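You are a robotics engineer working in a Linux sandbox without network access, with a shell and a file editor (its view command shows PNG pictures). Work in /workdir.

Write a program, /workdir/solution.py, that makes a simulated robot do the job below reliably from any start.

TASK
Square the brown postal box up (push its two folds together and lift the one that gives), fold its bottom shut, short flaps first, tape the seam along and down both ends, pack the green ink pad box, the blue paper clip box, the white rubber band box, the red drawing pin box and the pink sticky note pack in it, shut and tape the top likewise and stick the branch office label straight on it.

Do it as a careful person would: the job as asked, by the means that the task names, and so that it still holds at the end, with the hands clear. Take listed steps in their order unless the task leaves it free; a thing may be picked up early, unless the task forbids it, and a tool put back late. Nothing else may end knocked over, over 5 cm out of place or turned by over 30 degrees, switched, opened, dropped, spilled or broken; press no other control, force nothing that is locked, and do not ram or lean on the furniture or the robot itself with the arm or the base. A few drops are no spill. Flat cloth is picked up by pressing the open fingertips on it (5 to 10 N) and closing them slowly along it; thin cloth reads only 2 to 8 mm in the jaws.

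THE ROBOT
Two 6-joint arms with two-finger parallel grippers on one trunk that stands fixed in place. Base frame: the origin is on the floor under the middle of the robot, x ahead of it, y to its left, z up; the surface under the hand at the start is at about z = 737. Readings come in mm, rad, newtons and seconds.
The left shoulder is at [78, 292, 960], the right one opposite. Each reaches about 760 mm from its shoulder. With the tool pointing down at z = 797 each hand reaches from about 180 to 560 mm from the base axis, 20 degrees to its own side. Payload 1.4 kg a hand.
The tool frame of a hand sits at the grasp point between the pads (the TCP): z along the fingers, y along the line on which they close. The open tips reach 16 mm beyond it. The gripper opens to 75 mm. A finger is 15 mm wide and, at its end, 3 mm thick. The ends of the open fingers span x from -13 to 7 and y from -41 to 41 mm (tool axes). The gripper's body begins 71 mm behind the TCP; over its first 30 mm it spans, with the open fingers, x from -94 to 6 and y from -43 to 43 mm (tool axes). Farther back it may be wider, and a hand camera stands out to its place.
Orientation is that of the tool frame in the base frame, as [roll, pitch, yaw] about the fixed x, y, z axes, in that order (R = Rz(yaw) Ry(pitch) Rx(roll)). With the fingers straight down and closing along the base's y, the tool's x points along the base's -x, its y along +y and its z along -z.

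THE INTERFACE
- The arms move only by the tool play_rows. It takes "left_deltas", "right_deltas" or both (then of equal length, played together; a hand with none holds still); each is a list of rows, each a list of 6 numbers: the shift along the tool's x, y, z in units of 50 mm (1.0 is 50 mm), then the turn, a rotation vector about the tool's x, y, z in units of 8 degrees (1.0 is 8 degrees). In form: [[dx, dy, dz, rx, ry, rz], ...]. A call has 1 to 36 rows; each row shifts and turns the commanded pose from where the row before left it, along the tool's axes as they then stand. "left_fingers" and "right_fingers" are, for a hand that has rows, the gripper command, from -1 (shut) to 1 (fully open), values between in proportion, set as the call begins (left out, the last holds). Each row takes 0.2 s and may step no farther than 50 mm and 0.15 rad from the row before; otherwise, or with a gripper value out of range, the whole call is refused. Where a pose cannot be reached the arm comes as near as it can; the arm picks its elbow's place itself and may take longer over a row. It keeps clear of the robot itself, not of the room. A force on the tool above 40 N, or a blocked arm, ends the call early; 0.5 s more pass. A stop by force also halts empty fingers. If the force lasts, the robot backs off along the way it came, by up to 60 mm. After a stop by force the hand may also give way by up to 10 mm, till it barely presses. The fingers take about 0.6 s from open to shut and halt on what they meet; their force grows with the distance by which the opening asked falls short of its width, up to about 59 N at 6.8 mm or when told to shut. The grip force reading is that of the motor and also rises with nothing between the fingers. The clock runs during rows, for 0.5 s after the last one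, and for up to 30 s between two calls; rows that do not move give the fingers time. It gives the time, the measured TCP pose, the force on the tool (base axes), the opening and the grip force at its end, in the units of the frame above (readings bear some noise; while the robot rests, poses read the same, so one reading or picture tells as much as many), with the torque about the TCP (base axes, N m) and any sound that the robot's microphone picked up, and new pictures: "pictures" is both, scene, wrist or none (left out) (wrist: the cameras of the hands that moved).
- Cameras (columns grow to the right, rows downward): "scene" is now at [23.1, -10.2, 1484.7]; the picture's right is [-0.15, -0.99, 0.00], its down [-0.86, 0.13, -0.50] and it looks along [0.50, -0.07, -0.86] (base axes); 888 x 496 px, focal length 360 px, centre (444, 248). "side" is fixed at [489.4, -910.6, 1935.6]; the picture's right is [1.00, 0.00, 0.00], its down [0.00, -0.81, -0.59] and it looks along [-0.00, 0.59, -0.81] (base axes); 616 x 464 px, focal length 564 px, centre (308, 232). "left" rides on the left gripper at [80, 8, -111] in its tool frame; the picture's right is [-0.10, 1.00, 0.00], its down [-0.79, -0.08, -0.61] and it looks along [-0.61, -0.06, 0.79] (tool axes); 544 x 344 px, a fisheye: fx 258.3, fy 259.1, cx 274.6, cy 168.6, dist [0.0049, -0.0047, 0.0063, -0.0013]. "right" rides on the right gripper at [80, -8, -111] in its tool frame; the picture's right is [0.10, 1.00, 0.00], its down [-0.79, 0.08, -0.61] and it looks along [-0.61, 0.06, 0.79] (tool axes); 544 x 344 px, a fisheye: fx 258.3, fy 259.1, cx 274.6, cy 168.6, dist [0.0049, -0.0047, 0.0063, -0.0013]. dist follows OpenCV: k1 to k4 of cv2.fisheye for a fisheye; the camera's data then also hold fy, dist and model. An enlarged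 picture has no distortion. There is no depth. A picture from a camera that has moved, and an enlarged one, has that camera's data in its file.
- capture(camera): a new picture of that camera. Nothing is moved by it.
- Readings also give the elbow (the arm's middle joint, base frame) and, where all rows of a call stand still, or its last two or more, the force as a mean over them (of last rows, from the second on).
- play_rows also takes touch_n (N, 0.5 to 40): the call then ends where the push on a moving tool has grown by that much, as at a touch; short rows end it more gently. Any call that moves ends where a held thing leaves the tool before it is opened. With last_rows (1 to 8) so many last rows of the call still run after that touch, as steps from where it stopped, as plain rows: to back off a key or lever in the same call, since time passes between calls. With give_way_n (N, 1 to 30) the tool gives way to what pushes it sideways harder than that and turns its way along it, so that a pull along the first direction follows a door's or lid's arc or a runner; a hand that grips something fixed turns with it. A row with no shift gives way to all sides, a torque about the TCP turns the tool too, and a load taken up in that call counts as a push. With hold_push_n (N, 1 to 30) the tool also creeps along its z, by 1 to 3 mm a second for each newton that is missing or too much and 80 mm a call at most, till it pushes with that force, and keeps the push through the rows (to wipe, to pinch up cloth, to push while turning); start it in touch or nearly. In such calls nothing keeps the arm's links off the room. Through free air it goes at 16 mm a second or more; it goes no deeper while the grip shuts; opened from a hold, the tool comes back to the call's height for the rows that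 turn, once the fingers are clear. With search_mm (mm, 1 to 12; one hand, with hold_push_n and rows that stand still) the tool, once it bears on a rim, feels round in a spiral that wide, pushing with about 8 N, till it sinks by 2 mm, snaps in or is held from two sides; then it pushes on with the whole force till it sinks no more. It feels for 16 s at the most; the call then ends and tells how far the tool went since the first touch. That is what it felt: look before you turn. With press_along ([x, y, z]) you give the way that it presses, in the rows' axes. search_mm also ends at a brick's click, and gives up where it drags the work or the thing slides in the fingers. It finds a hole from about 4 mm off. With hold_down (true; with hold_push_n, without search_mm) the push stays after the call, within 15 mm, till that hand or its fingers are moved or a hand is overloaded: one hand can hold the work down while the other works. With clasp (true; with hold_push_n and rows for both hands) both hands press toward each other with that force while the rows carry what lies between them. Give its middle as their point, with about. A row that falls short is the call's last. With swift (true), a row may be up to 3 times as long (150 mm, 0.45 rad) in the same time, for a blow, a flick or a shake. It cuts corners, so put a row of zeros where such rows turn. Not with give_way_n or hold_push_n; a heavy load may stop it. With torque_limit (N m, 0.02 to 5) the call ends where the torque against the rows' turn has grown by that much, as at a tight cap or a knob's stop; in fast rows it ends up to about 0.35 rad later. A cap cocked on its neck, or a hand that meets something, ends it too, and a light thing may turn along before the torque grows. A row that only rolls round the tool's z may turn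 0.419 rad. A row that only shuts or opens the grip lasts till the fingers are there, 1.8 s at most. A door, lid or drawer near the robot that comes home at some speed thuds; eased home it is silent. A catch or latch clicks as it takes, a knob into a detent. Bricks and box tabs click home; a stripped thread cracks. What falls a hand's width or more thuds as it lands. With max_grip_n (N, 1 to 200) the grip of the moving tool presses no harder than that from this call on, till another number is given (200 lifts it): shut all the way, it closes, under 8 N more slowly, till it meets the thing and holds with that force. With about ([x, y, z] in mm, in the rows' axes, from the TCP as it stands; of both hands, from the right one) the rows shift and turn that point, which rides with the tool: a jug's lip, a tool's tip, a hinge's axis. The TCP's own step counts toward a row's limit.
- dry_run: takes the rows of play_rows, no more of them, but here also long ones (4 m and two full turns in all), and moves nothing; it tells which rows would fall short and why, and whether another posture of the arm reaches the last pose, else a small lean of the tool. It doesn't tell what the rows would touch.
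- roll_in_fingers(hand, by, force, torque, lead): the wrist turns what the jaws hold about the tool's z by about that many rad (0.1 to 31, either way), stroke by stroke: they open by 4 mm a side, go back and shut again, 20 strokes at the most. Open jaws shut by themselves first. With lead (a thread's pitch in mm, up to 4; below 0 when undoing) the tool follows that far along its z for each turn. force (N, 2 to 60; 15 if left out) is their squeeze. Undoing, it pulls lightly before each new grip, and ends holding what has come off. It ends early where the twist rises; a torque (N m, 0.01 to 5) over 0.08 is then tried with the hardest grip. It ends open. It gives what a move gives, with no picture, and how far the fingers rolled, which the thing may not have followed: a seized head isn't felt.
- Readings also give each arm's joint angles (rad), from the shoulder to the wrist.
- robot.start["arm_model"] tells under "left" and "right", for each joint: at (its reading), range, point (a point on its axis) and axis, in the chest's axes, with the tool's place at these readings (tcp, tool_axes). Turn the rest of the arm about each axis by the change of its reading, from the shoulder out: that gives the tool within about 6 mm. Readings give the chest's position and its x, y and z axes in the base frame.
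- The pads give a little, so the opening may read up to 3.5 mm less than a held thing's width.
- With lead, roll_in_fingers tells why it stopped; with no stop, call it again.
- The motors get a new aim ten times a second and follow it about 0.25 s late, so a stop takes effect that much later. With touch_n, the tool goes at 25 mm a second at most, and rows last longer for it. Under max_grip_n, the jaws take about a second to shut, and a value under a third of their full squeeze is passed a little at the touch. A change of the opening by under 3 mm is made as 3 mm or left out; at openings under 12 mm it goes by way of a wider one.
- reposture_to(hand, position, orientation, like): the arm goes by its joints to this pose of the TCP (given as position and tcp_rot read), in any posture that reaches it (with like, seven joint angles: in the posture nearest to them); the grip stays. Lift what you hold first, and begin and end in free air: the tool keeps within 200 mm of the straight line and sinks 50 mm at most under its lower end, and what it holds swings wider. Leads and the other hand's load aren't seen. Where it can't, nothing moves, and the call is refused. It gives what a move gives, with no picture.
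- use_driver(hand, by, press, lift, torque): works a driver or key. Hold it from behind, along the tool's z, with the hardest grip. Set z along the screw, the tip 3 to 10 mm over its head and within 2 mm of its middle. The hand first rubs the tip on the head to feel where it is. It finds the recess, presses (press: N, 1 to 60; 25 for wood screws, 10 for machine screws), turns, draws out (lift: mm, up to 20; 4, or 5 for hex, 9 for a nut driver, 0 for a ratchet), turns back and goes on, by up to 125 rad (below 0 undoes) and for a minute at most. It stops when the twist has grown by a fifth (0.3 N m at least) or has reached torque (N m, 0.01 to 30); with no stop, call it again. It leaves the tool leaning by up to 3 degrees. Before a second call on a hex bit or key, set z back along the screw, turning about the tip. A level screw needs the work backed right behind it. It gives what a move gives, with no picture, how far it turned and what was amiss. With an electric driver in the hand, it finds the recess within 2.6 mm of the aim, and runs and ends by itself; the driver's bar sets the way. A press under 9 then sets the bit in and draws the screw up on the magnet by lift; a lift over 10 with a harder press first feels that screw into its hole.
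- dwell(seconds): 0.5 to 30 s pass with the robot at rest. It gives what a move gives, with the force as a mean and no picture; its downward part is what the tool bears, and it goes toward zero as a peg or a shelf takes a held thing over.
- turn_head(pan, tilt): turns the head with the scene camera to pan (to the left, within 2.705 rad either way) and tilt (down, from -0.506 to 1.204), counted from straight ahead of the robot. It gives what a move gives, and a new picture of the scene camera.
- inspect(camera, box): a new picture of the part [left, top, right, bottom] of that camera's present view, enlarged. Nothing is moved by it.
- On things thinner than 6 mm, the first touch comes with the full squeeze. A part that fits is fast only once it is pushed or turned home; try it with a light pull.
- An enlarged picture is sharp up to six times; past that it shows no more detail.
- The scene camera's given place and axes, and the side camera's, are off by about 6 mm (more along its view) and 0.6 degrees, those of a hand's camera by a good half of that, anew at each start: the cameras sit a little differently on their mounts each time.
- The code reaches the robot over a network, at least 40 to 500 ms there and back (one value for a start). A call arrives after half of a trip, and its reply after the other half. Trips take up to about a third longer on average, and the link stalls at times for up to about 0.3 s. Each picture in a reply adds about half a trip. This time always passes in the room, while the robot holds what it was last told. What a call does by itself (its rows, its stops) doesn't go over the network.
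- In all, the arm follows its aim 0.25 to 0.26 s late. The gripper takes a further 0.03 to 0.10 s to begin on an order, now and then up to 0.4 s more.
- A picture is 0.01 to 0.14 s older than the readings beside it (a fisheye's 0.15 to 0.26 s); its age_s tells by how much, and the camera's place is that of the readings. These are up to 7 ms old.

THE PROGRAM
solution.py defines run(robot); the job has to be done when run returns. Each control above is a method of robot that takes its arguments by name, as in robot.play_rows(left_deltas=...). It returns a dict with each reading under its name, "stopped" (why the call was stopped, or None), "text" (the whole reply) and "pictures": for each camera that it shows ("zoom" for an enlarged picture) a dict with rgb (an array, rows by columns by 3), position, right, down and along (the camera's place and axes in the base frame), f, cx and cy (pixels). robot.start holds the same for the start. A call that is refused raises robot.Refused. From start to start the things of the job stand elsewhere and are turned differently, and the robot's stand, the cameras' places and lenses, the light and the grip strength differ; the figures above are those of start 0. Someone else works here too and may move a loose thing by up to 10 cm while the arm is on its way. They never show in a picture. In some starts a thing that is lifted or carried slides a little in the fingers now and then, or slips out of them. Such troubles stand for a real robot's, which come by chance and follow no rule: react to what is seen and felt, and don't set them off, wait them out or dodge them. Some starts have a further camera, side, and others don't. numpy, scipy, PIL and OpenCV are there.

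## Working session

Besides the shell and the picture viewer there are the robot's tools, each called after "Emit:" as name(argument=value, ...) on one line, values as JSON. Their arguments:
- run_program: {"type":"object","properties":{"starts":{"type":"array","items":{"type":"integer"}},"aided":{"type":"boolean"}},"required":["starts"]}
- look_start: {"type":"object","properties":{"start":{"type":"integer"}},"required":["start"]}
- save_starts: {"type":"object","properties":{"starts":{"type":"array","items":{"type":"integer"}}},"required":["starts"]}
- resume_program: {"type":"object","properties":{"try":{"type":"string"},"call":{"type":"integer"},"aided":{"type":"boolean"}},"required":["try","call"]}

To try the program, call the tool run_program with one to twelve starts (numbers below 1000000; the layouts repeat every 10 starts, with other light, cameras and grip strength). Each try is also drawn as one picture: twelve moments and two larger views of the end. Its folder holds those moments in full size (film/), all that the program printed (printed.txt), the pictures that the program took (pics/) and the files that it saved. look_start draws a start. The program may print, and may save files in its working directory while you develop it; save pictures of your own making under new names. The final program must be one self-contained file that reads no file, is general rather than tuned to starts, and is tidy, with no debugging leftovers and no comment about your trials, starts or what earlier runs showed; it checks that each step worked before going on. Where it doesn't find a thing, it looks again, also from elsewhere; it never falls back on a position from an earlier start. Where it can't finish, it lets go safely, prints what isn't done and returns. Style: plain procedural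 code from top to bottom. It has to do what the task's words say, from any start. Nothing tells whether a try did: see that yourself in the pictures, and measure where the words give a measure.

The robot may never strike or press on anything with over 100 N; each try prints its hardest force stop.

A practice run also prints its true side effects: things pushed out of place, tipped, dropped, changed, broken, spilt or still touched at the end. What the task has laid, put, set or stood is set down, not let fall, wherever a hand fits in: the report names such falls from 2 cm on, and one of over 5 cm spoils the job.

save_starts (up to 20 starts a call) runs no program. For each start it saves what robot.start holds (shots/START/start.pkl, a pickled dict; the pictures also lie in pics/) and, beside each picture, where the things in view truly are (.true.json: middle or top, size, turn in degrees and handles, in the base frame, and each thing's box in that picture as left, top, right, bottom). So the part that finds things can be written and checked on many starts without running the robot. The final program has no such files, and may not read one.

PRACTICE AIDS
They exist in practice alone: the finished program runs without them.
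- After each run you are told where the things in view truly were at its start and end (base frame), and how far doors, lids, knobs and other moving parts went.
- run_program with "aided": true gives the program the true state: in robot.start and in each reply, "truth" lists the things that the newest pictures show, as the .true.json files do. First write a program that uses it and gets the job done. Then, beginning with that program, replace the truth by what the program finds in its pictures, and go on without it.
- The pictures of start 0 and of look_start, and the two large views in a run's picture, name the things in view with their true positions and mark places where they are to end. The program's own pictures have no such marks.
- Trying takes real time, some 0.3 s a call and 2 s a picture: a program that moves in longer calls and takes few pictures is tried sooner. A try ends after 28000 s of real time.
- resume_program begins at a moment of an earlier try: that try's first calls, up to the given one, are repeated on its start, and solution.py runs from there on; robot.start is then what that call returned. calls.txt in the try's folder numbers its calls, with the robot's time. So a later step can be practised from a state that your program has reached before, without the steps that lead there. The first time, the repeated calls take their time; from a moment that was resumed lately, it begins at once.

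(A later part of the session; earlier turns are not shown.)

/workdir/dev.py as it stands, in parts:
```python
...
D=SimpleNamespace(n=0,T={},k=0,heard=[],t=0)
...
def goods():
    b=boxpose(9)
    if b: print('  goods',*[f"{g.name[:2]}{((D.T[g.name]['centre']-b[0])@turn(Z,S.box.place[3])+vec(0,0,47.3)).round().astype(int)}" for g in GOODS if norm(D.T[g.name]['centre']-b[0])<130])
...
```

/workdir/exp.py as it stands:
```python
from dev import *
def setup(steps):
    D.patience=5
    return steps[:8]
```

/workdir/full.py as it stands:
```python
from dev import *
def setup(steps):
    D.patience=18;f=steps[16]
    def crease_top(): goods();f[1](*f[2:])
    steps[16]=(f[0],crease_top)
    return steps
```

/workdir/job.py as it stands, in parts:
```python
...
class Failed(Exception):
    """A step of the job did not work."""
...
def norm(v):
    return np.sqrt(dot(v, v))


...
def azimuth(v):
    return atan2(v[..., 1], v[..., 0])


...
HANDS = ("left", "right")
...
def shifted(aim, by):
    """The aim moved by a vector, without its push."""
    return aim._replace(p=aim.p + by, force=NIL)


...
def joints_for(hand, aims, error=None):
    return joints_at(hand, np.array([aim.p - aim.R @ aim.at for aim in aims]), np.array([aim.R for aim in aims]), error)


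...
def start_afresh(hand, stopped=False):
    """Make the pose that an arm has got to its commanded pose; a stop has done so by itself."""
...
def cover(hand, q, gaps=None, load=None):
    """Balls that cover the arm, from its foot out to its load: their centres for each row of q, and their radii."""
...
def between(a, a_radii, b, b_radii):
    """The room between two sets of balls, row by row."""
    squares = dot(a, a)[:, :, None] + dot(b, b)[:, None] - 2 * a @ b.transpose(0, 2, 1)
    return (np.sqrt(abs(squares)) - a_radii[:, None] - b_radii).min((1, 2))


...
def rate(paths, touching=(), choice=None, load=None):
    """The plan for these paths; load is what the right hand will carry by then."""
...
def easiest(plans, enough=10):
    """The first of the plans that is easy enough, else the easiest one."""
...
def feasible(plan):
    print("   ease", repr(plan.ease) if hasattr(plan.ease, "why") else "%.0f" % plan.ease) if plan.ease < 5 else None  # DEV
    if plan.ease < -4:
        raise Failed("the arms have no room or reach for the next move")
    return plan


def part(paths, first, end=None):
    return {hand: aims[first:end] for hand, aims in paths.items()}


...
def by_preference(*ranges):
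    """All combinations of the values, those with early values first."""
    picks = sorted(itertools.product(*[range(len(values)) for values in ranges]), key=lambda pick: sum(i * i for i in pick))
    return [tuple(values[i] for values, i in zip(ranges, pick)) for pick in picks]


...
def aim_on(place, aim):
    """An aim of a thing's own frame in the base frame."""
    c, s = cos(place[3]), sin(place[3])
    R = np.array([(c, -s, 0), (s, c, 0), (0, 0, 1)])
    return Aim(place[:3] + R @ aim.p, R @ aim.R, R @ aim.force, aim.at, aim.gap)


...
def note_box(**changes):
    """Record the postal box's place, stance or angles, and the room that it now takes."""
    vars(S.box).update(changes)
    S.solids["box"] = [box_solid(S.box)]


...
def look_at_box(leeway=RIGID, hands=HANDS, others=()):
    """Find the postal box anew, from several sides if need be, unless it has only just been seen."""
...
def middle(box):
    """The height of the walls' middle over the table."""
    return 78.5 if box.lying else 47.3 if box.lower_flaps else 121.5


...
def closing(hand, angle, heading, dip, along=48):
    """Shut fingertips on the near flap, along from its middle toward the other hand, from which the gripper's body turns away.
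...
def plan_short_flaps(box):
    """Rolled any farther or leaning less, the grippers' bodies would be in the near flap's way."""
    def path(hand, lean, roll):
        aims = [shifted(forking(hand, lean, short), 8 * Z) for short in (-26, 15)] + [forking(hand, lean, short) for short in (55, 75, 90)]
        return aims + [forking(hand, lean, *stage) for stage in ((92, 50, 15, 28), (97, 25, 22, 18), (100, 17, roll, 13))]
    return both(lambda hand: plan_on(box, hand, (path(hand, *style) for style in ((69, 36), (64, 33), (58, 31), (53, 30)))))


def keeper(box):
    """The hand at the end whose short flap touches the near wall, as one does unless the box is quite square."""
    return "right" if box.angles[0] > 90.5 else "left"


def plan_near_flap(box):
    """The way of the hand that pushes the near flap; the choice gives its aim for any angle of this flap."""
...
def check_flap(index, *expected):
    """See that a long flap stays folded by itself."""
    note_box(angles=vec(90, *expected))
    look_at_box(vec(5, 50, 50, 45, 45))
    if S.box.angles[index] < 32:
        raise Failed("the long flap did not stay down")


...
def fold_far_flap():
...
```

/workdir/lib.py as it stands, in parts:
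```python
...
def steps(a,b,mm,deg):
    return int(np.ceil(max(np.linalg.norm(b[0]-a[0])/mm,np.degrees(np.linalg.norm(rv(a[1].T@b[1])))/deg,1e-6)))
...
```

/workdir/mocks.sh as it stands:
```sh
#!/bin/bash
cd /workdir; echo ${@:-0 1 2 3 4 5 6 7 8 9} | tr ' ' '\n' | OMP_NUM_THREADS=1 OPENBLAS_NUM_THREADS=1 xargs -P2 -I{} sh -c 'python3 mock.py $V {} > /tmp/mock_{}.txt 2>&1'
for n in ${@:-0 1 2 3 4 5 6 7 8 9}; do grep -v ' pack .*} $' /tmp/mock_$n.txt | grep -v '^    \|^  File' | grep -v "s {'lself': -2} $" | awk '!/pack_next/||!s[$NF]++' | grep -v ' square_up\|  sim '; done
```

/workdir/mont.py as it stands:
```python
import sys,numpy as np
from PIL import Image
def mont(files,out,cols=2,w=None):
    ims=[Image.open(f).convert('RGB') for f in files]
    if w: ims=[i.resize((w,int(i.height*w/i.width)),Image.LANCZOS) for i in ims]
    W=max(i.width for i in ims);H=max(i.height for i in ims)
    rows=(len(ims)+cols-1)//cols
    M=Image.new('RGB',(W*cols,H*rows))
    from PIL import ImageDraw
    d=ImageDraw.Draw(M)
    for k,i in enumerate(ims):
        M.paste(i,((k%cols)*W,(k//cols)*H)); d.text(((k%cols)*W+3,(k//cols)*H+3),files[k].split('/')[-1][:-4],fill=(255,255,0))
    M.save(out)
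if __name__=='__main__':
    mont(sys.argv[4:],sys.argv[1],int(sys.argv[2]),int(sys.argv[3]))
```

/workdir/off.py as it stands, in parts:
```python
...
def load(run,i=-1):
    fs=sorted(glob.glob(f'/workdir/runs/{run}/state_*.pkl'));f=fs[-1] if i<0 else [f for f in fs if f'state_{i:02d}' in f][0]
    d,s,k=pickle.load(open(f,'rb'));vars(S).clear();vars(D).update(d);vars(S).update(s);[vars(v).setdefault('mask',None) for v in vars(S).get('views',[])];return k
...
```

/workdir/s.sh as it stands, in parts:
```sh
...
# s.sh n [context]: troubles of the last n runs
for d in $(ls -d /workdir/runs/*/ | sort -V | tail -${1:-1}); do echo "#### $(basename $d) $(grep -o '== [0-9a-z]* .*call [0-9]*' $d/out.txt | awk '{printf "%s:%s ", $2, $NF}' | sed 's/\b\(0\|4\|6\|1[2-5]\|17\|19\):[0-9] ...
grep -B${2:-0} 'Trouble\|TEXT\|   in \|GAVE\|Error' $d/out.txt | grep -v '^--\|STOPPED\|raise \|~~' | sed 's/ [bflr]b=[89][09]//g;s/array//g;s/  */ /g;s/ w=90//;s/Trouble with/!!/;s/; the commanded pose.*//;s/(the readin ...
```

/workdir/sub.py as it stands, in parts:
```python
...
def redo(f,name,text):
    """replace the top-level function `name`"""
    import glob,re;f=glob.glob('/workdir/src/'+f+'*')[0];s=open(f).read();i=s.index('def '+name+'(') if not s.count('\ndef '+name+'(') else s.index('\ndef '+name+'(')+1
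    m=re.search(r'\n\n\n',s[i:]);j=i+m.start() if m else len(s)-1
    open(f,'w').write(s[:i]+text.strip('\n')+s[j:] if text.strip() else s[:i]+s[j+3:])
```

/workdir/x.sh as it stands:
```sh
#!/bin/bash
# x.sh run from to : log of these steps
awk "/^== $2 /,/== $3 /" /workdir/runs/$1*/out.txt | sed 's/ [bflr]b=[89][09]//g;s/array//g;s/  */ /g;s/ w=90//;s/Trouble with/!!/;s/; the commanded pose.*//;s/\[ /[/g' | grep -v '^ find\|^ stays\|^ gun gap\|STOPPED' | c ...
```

```bash
cd /workdir && python3 mont.py v/a.png 2 560 runs/125_start165/099_near.png runs/125_start165/102_trouble.png; cat > t.py <<'EOF'
from off import *
for run in sorted(glob.glob('runs/12[23]_*')):
  for st in (5,18):
    try: load(run[5:],st)
    except: continue
    b=S.box;k=keeper(b);p=OTHER[k];P=plan_near_flap(b);h=plan_short_flaps(b).paths[k][-1]
    way=[h]+[shifted(h, rise * Z - back * h.R[:, 2]) for back, rise in ((20, 0),(40,0), (58, 0), (68, 22))]
    A=cover(k,joints_for(k,way)[0],[17]*5);B=cover(p,joints_for(p,[P.choice(90)]*5)[0],[0]*5)
    d=norm(A[0][:,:,None]-B[0][:,None])-A[1][:,None]-B[1]
    print(run[-3:],st,k[0],b.place[[0,1,3]].round(),d.min((1,2)).round(),np.array(np.unravel_index(d[2].argmin(),d[2].shape)),'%.0f'%azimuth(P.choice(0).R[:,2]))
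EOF
python3 t.py
```

```text
146 5 l [424. -19.   8.] [47. 60. 74. 88. 88.] [42 15] 23
146 18 l [433. -47.  -3.] [45. 58. 74. 86. 85.] [32 15] 42
149 5 l [435. -29.   5.] [47. 60. 74. 88. 88.] [42 15] 20
149 18 l [428. -16.  -5.] [45. 58. 74. 86. 85.] [32 15] 40
150 5 l [406. -28.   9.] [47. 60. 74. 88. 88.] [42 15] 24
150 18 r [420. -63.  -2.] [ 58.  69.  81.  92. 101.] [24 34] -47
151 5 l [426. 108.   9.] [55. 67. 79. 89. 98.] [34 24] 54
151 18 l [459.  64.   1.] [51. 65. 78. 89. 95.] [42 15] 31
153 5 l [411.  85.   4.] [42. 56. 70. 83. 86.] [42 15] 19
153 18 l [479.  97.   6.] [ 58.  69.  81.  92. 101.] [34 24] 51
154 5 l [453.  87.   9.] [ 58.  69.  81.  92. 101.] [34 24] 54
154 18 r [447. 125.   9.] [20. 34. 47. 61. 63.] [32 14] -21
155 5 l [401.  62.   8.] [53. 67. 80. 92. 95.] [34 24] 23
155 18 r [471. -12.  -2.] [53. 66. 79. 91. 93.] [26 35] -32
157 5 l [385. -19.   3.] [47. 60. 74. 88. 88.] [42 15] 18
157 18 l [438. -53.  -8.] [ 58.  69.  81.  92. 101.] [34 24] 37
152 5 l [389. 140.  16.] [45. 59. 72. 85. 90.] [42 15] 61
158 5 l [389. -35.   0.] [47. 60. 74. 88. 88.] [42 15] 15
158 18 r [ 441. -103.   -8.] [55. 67. 79. 89. 98.] [24 34] -53
160 5 l [397. -35.   5.] [47. 60. 74. 88. 88.] [42 15] 20
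160 18 r [420.  11.  -2.] [41. 54. 68. 81. 81.] [42 14] -17
161 5 l [427.  63.  11.] [53. 67. 80. 92. 95.] [34 24] 26
161 18 l [435.  85.   5.] [55. 67. 79. 89. 98.] [34 24] 50
164 5 l [455.  79.   9.] [ 58.  69.  81.  92. 101.] [34 24] 54
164 18 l [461.  99.   4.] [55. 67. 79. 89. 98.] [34 24] 49
165 5 l [380.  40.  -6.] [23. 36. 50. 62. 67.] [42 15] 9
167 5 l [397.  74.   0.] [30. 42. 57. 69. 76.] [16 15] 15
167 18 r [432. -43.  -3.] [55. 67. 79. 91. 98.] [26 35] -48
168 5 l [394. -72.   4.] [47. 60. 74. 88. 88.] [42 15] 19
168 18 r [457. -97. -10.] [ 58.  68.  81.  92. 100.] [24 34] -40
```

View /workdir/v/a.png

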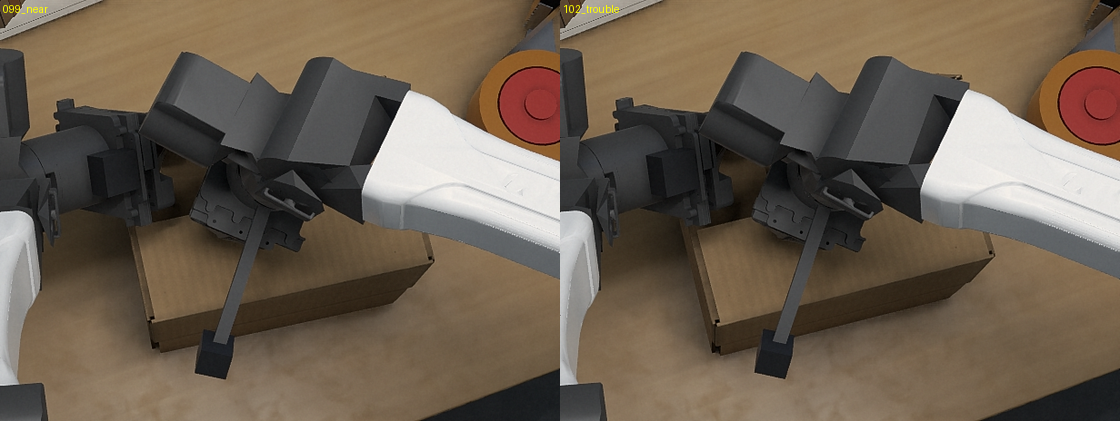

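```bash
cd /workdir && cat > t.py <<'EOF'
from off import *
for run,st in (('123_start165',5),('122_start154',18),('123_start167',5)):
    load(run,st);b=S.box;k=keeper(b);p=OTHER[k];h=plan_short_flaps(b).paths[k][-1];A=cover(k,joints_for(k,[h])[0],[17])
    for dip in (22,30,38):
      o=''
      for hd in (0,15,30,45):
        f=lambda a:aim_on(b.place + vec(0, 0, middle(b), 0), closing(p, a, hd, dip))
        e=rate({p: [shifted(f(-30), NIL), *map(f, (0, 30, 50, 70, 90))]}, ("box",)).ease
        B=cover(p,joints_for(p,[f(90)])[0],[0]);o+=' h%d: room %3.0f ease %3.0f |'%(hd,between(*A,*B)[0],e)
      print(run[-3:],dip,o)
EOF
python3 t.py
```

```text
165 22  h0: room  20 ease  13 | h15: room  30 ease  20 | h30: room  38 ease  25 | h45: room  45 ease  25 |
165 30  h0: room  16 ease   7 | h15: room  23 ease  14 | h30: room  29 ease  20 | h45: room  34 ease  22 |
165 38  h0: room  14 ease  -2 | h15: room  17 ease   1 | h30: room  20 ease   4 | h45: room  23 ease   5 |
154 22  h0: room  20 ease -10 | h15: room  30 ease -11 | h30: room  38 ease  -1 | h45: room  45 ease  12 |
154 30  h0: room  16 ease -10 | h15: room  23 ease -11 | h30: room  29 ease  -2 | h45: room  34 ease  18 |
154 38  h0: room  14 ease   9 | h15: room  17 ease   9 | h30: room  20 ease  13 | h45: room  23 ease  28 |
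167 22  h0: room  20 ease   5 | h15: room  30 ease  15 | h30: room  38 ease  20 | h45: room  45 ease  20 |
167 30  h0: room  16 ease  -6 | h15: room  23 ease   1 | h30: room  29 ease   5 | h45: room  34 ease   7 |
167 38  h0: room  27 ease -16 | h15: room  26 ease -13 | h30: room  27 ease -11 | h45: room  28 ease -10 |
```

```bash
cd /workdir && ./ed <<'EOF'
redo('64','plan_near_flap','''def plan_near_flap(box, holding=None):
    """The way of the hand that pushes the near flap, clear of the other arm's cover; the choice gives its aim for any angle of the flap."""
    hand = OTHER[keeper(box)]

    def plan(heading, dip):
        def aim_at(angle):
            return aim_on(box.place + vec(0, 0, middle(box), 0), closing(hand, angle, heading, dip))
        way = rate({hand: [shifted(aim_at(-30), NIL), *map(aim_at, (0, 30, 50, 70, 90))]}, ("box",), aim_at)
        room = between(*holding, *cover(hand, joints_for(hand, [aim_at(90)])[0], [0]))[0] if holding else np.inf
        return way._replace(ease=min(way.ease, room / 2 - 8))
    return easiest(itertools.starmap(plan, by_preference((15, 30, 0, 45), (30, 22, 38))))
''')
sub('64','''    _, paths, aim_at = feasible(plan_near_flap(S.box))
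    holder, pusher = keeper(S.box), OTHER[keeper(S.box)]
''','''    holder, pusher = keeper(S.box), OTHER[keeper(S.box)]
    _, paths, aim_at = feasible(plan_near_flap(S.box, cover(holder, S.arm[holder].q[None])))
''')
sub('64','''        raise Failed("the long flap did not stay down")
''','''        raise Failed("the long flap did not stay down")
    note_box(angles=np.r_[S.box.angles[:3], 87, 87])
''')
sub('64','''def fold_far_flap():
    look_at_box(vec(5, 50, 50, 45, 45))
''','''def fold_far_flap():
    note_box(angles=np.r_[S.box.angles[:3], 87, 87])  # the near flap keeps the short ones down
    look_at_box(vec(5, 50, 50, 0, 0))
''')
sub('64','''def check_flap(index, *expected):
    """See that a long flap stays folded by itself."""
    note_box(angles=vec(90, *expected))
    look_at_box(vec(5, 50, 50, 45, 45))
    if S.box.angles[index] < 32:
        raise Failed("the long flap did not stay down")
    note_box(angles=np.r_[S.box.angles[:3], 87, 87])
''','''def check_flap(index, far, short_leeway):
    """See that a long flap stays folded by itself."""
    note_box(angles=vec(90, 48, far, 87, 87))
    look_at_box(vec(5, 50, 50, short_leeway, short_leeway))
    if S.box.angles[index] < 32:
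        raise Failed("the long flap did not stay down")
''')
sub('64','check_flap(1, 45, 12, 70, 70)','check_flap(1, 12, 55)')
sub('64','check_flap(2, 45, 42, 85, 85)','check_flap(2, 42, 0)')
EOF
cp full.py exp.py; ./mocks.sh 4 5 | grep -v "16 crease.*box\|label.*branch" | grep -c . ; grep -l "FAILED\|Error" /tmp/mock_*.txt; ./x.sh 123_start164 1 2 130 | grep -v "^ box"; ./x.sh 123_start168 1 2 130 | grep -v "^ box"
```

```text
12
== 1 square_up call 14 t 46.9
 ease 4
 ease 4
 rise [0.4 -0.5]
 offset span 308.6 [1.5 0.3 0.3] [-19.3 30.9 4. ] [-6.4 -29.2 1.1]
 ease 4
 ease 2
 rise [0.3 -0.8]
 offset span 367.0 [1.6 -0.2 1.8] [-5.5 7.7 0.3] [-1.6 5.5 -0.8]
 height 33.2 span 150.2 [-22.2 -24.3 -51.5] [-5.3 12.6 5.2]
 ease 3
 ease 3
 rise [0.4 -0.4]
 offset span 365.1 [2.7 0.7 3.7] [-3. 7.8 0.4] [1. 3.6 -0.8]
 height 118.0 span 149.6 [0.3 32.5 31.8] [-3. 9.6 -5.6]
73 35 [6.6 15.9 1.4] yaw+0.0 w=52 | l[-2 1 -2]F[2 -14 -2] r[0 33 32]F[-3 10 -6] 
76 98 [2.9 -62.8 2.6] yaw+1.2 w=96 | l[-10 11 -9]F[3 -6 -3] r[-10 9 6]F[0 1 -12] 
78 alone [3. 27.8 1.3] yaw+1.3 w=96 | r[-10 9 6]F[0 1 -12] 
!! squaring the box up: stopped in row 11 (right hand): the force on the tool passed its limit at 40 N (the readings are from afte
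80 in square_up fold_past_square move play
81 trouble [0.6 -11.8 1.3] yaw+1.9 w=135 | 
== 2 stand_up call 84 t 192.8
== 1 square_up call 14 t 46.0
 rise [4.2 1.2]
 offset span 367.3 [3.5 -0.1 2.4] [1.8 1.4 2.2] [1.2 -1.1 -0.2]
 height 89.8 span 90.2 [8.7 50.3 22.8] [-0.3 -1. 0.4]
 rise [-2.3 -1.8]
 offset span 316.3 [-0.5 0.8 0.4] [-4. 35.8 10.7] [-10.4 -18. 3. ]
 rise [-0.5 0.3]
 offset span 367.9 [-1.1 0.9 0.1] [-3.1 8. -0.2] [-1. 5.9 -0.1]
 height 86.9 span 149.9 [-10.7 4.5 -0.2] [0.5 13.5 -4.1]
77 35 [4.2 16.3 0.1] yaw-3.9 w=35 | l[1 4 -1]F[0 -15 -2] r[-11 4 0]F[1 14 -4] 
80 98 [4.9 -64.4 1.9] yaw-1.2 w=95 | l[-3 13 -8]F[0 -6 -2] r[3 6 7]F[-1 1 -12] 
82 alone [4.9 26.4 0.2] yaw-1.1 w=94 | r[3 7 7]F[-1 1 -12] 
!! squaring the box up: stopped in row 12 (right hand): the force on the tool passed its limit at 40 N (the readings are from afte
84 in square_up fold_past_square move play
85 trouble [-2.7 -19.4 -0. ] yaw-2.6 w=135 | 
== 2 stand_up call 88 t 209.6
```

```bash
cd /workdir && cat > inject.py <<'EOF'
from dev import *
def setup(steps):
    D.patience=45;f=steps[16]
    def crease_top(): goods();f[1](*f[2:])
    steps[16]=(f[0],crease_top)
    _play=job.play
    def play(paths,**o):
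        names=[x.name for x in traceback.extract_stack()];rng=np.random.default_rng(int(D.t*10)+D.n)
        p=0 if 'recover' in names or 'survey' in names or names.count('play')>1 else .004 if 'travel' in names else .035
        if rng.random()>p: return _play(paths,**o)
        k=rng.integers(1,len(next(iter(paths.values())))+1);_play(part(paths,0,k),**o)
        for h in HANDS: start_afresh(h)
        raise Failed(f'INJECTED row {k}/{len(next(iter(paths.values())))} line {[x.lineno for x in traceback.extract_stack() if x.name not in ("move","play","fingers","settle")][-1]}')
    job.play=play
    return steps
EOF
cp inject.py exp.py; cat > i.sh <<'EOF'
#!/bin/bash
# i.sh n : compact troubles of the last n runs
for d in $(ls -d /workdir/runs/*/ | sort -V | tail -${1:-1}); do echo "#### $(basename $d)"
awk '/== [0-9]+ /{s=$0;sub(/.*== /,"",s);split(s,a," ");st=a[1]"@"a[4]} /Trouble/{m=$0;sub(/.*Trouble with [^:]*: /,"",m);sub(/\(the readings.*/,"",m);sub(/INJECTED row/,"INJ",m);m=substr(m,1,70); if($0~/letting go/)print st,"LETGO",m} /^[0-9]+   in /{w=$0;sub(/ +in /," ",w);gsub(/ (move|play)/,"",w);print st,w,"->",m} /GAVE|Error|== end/{s=$0;sub(/.*== end/,"end",s);print s}' $d/out.txt; done
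EOF
chmod +x i.sh; ./i.sh 1
```

```text
#### 125_start165
5@83 101 fold_near_flap shut_near_flap draw_back -> stopped in row 3 (right hand): the force on the tool passed its limit 
end call 139 t 422.1
```

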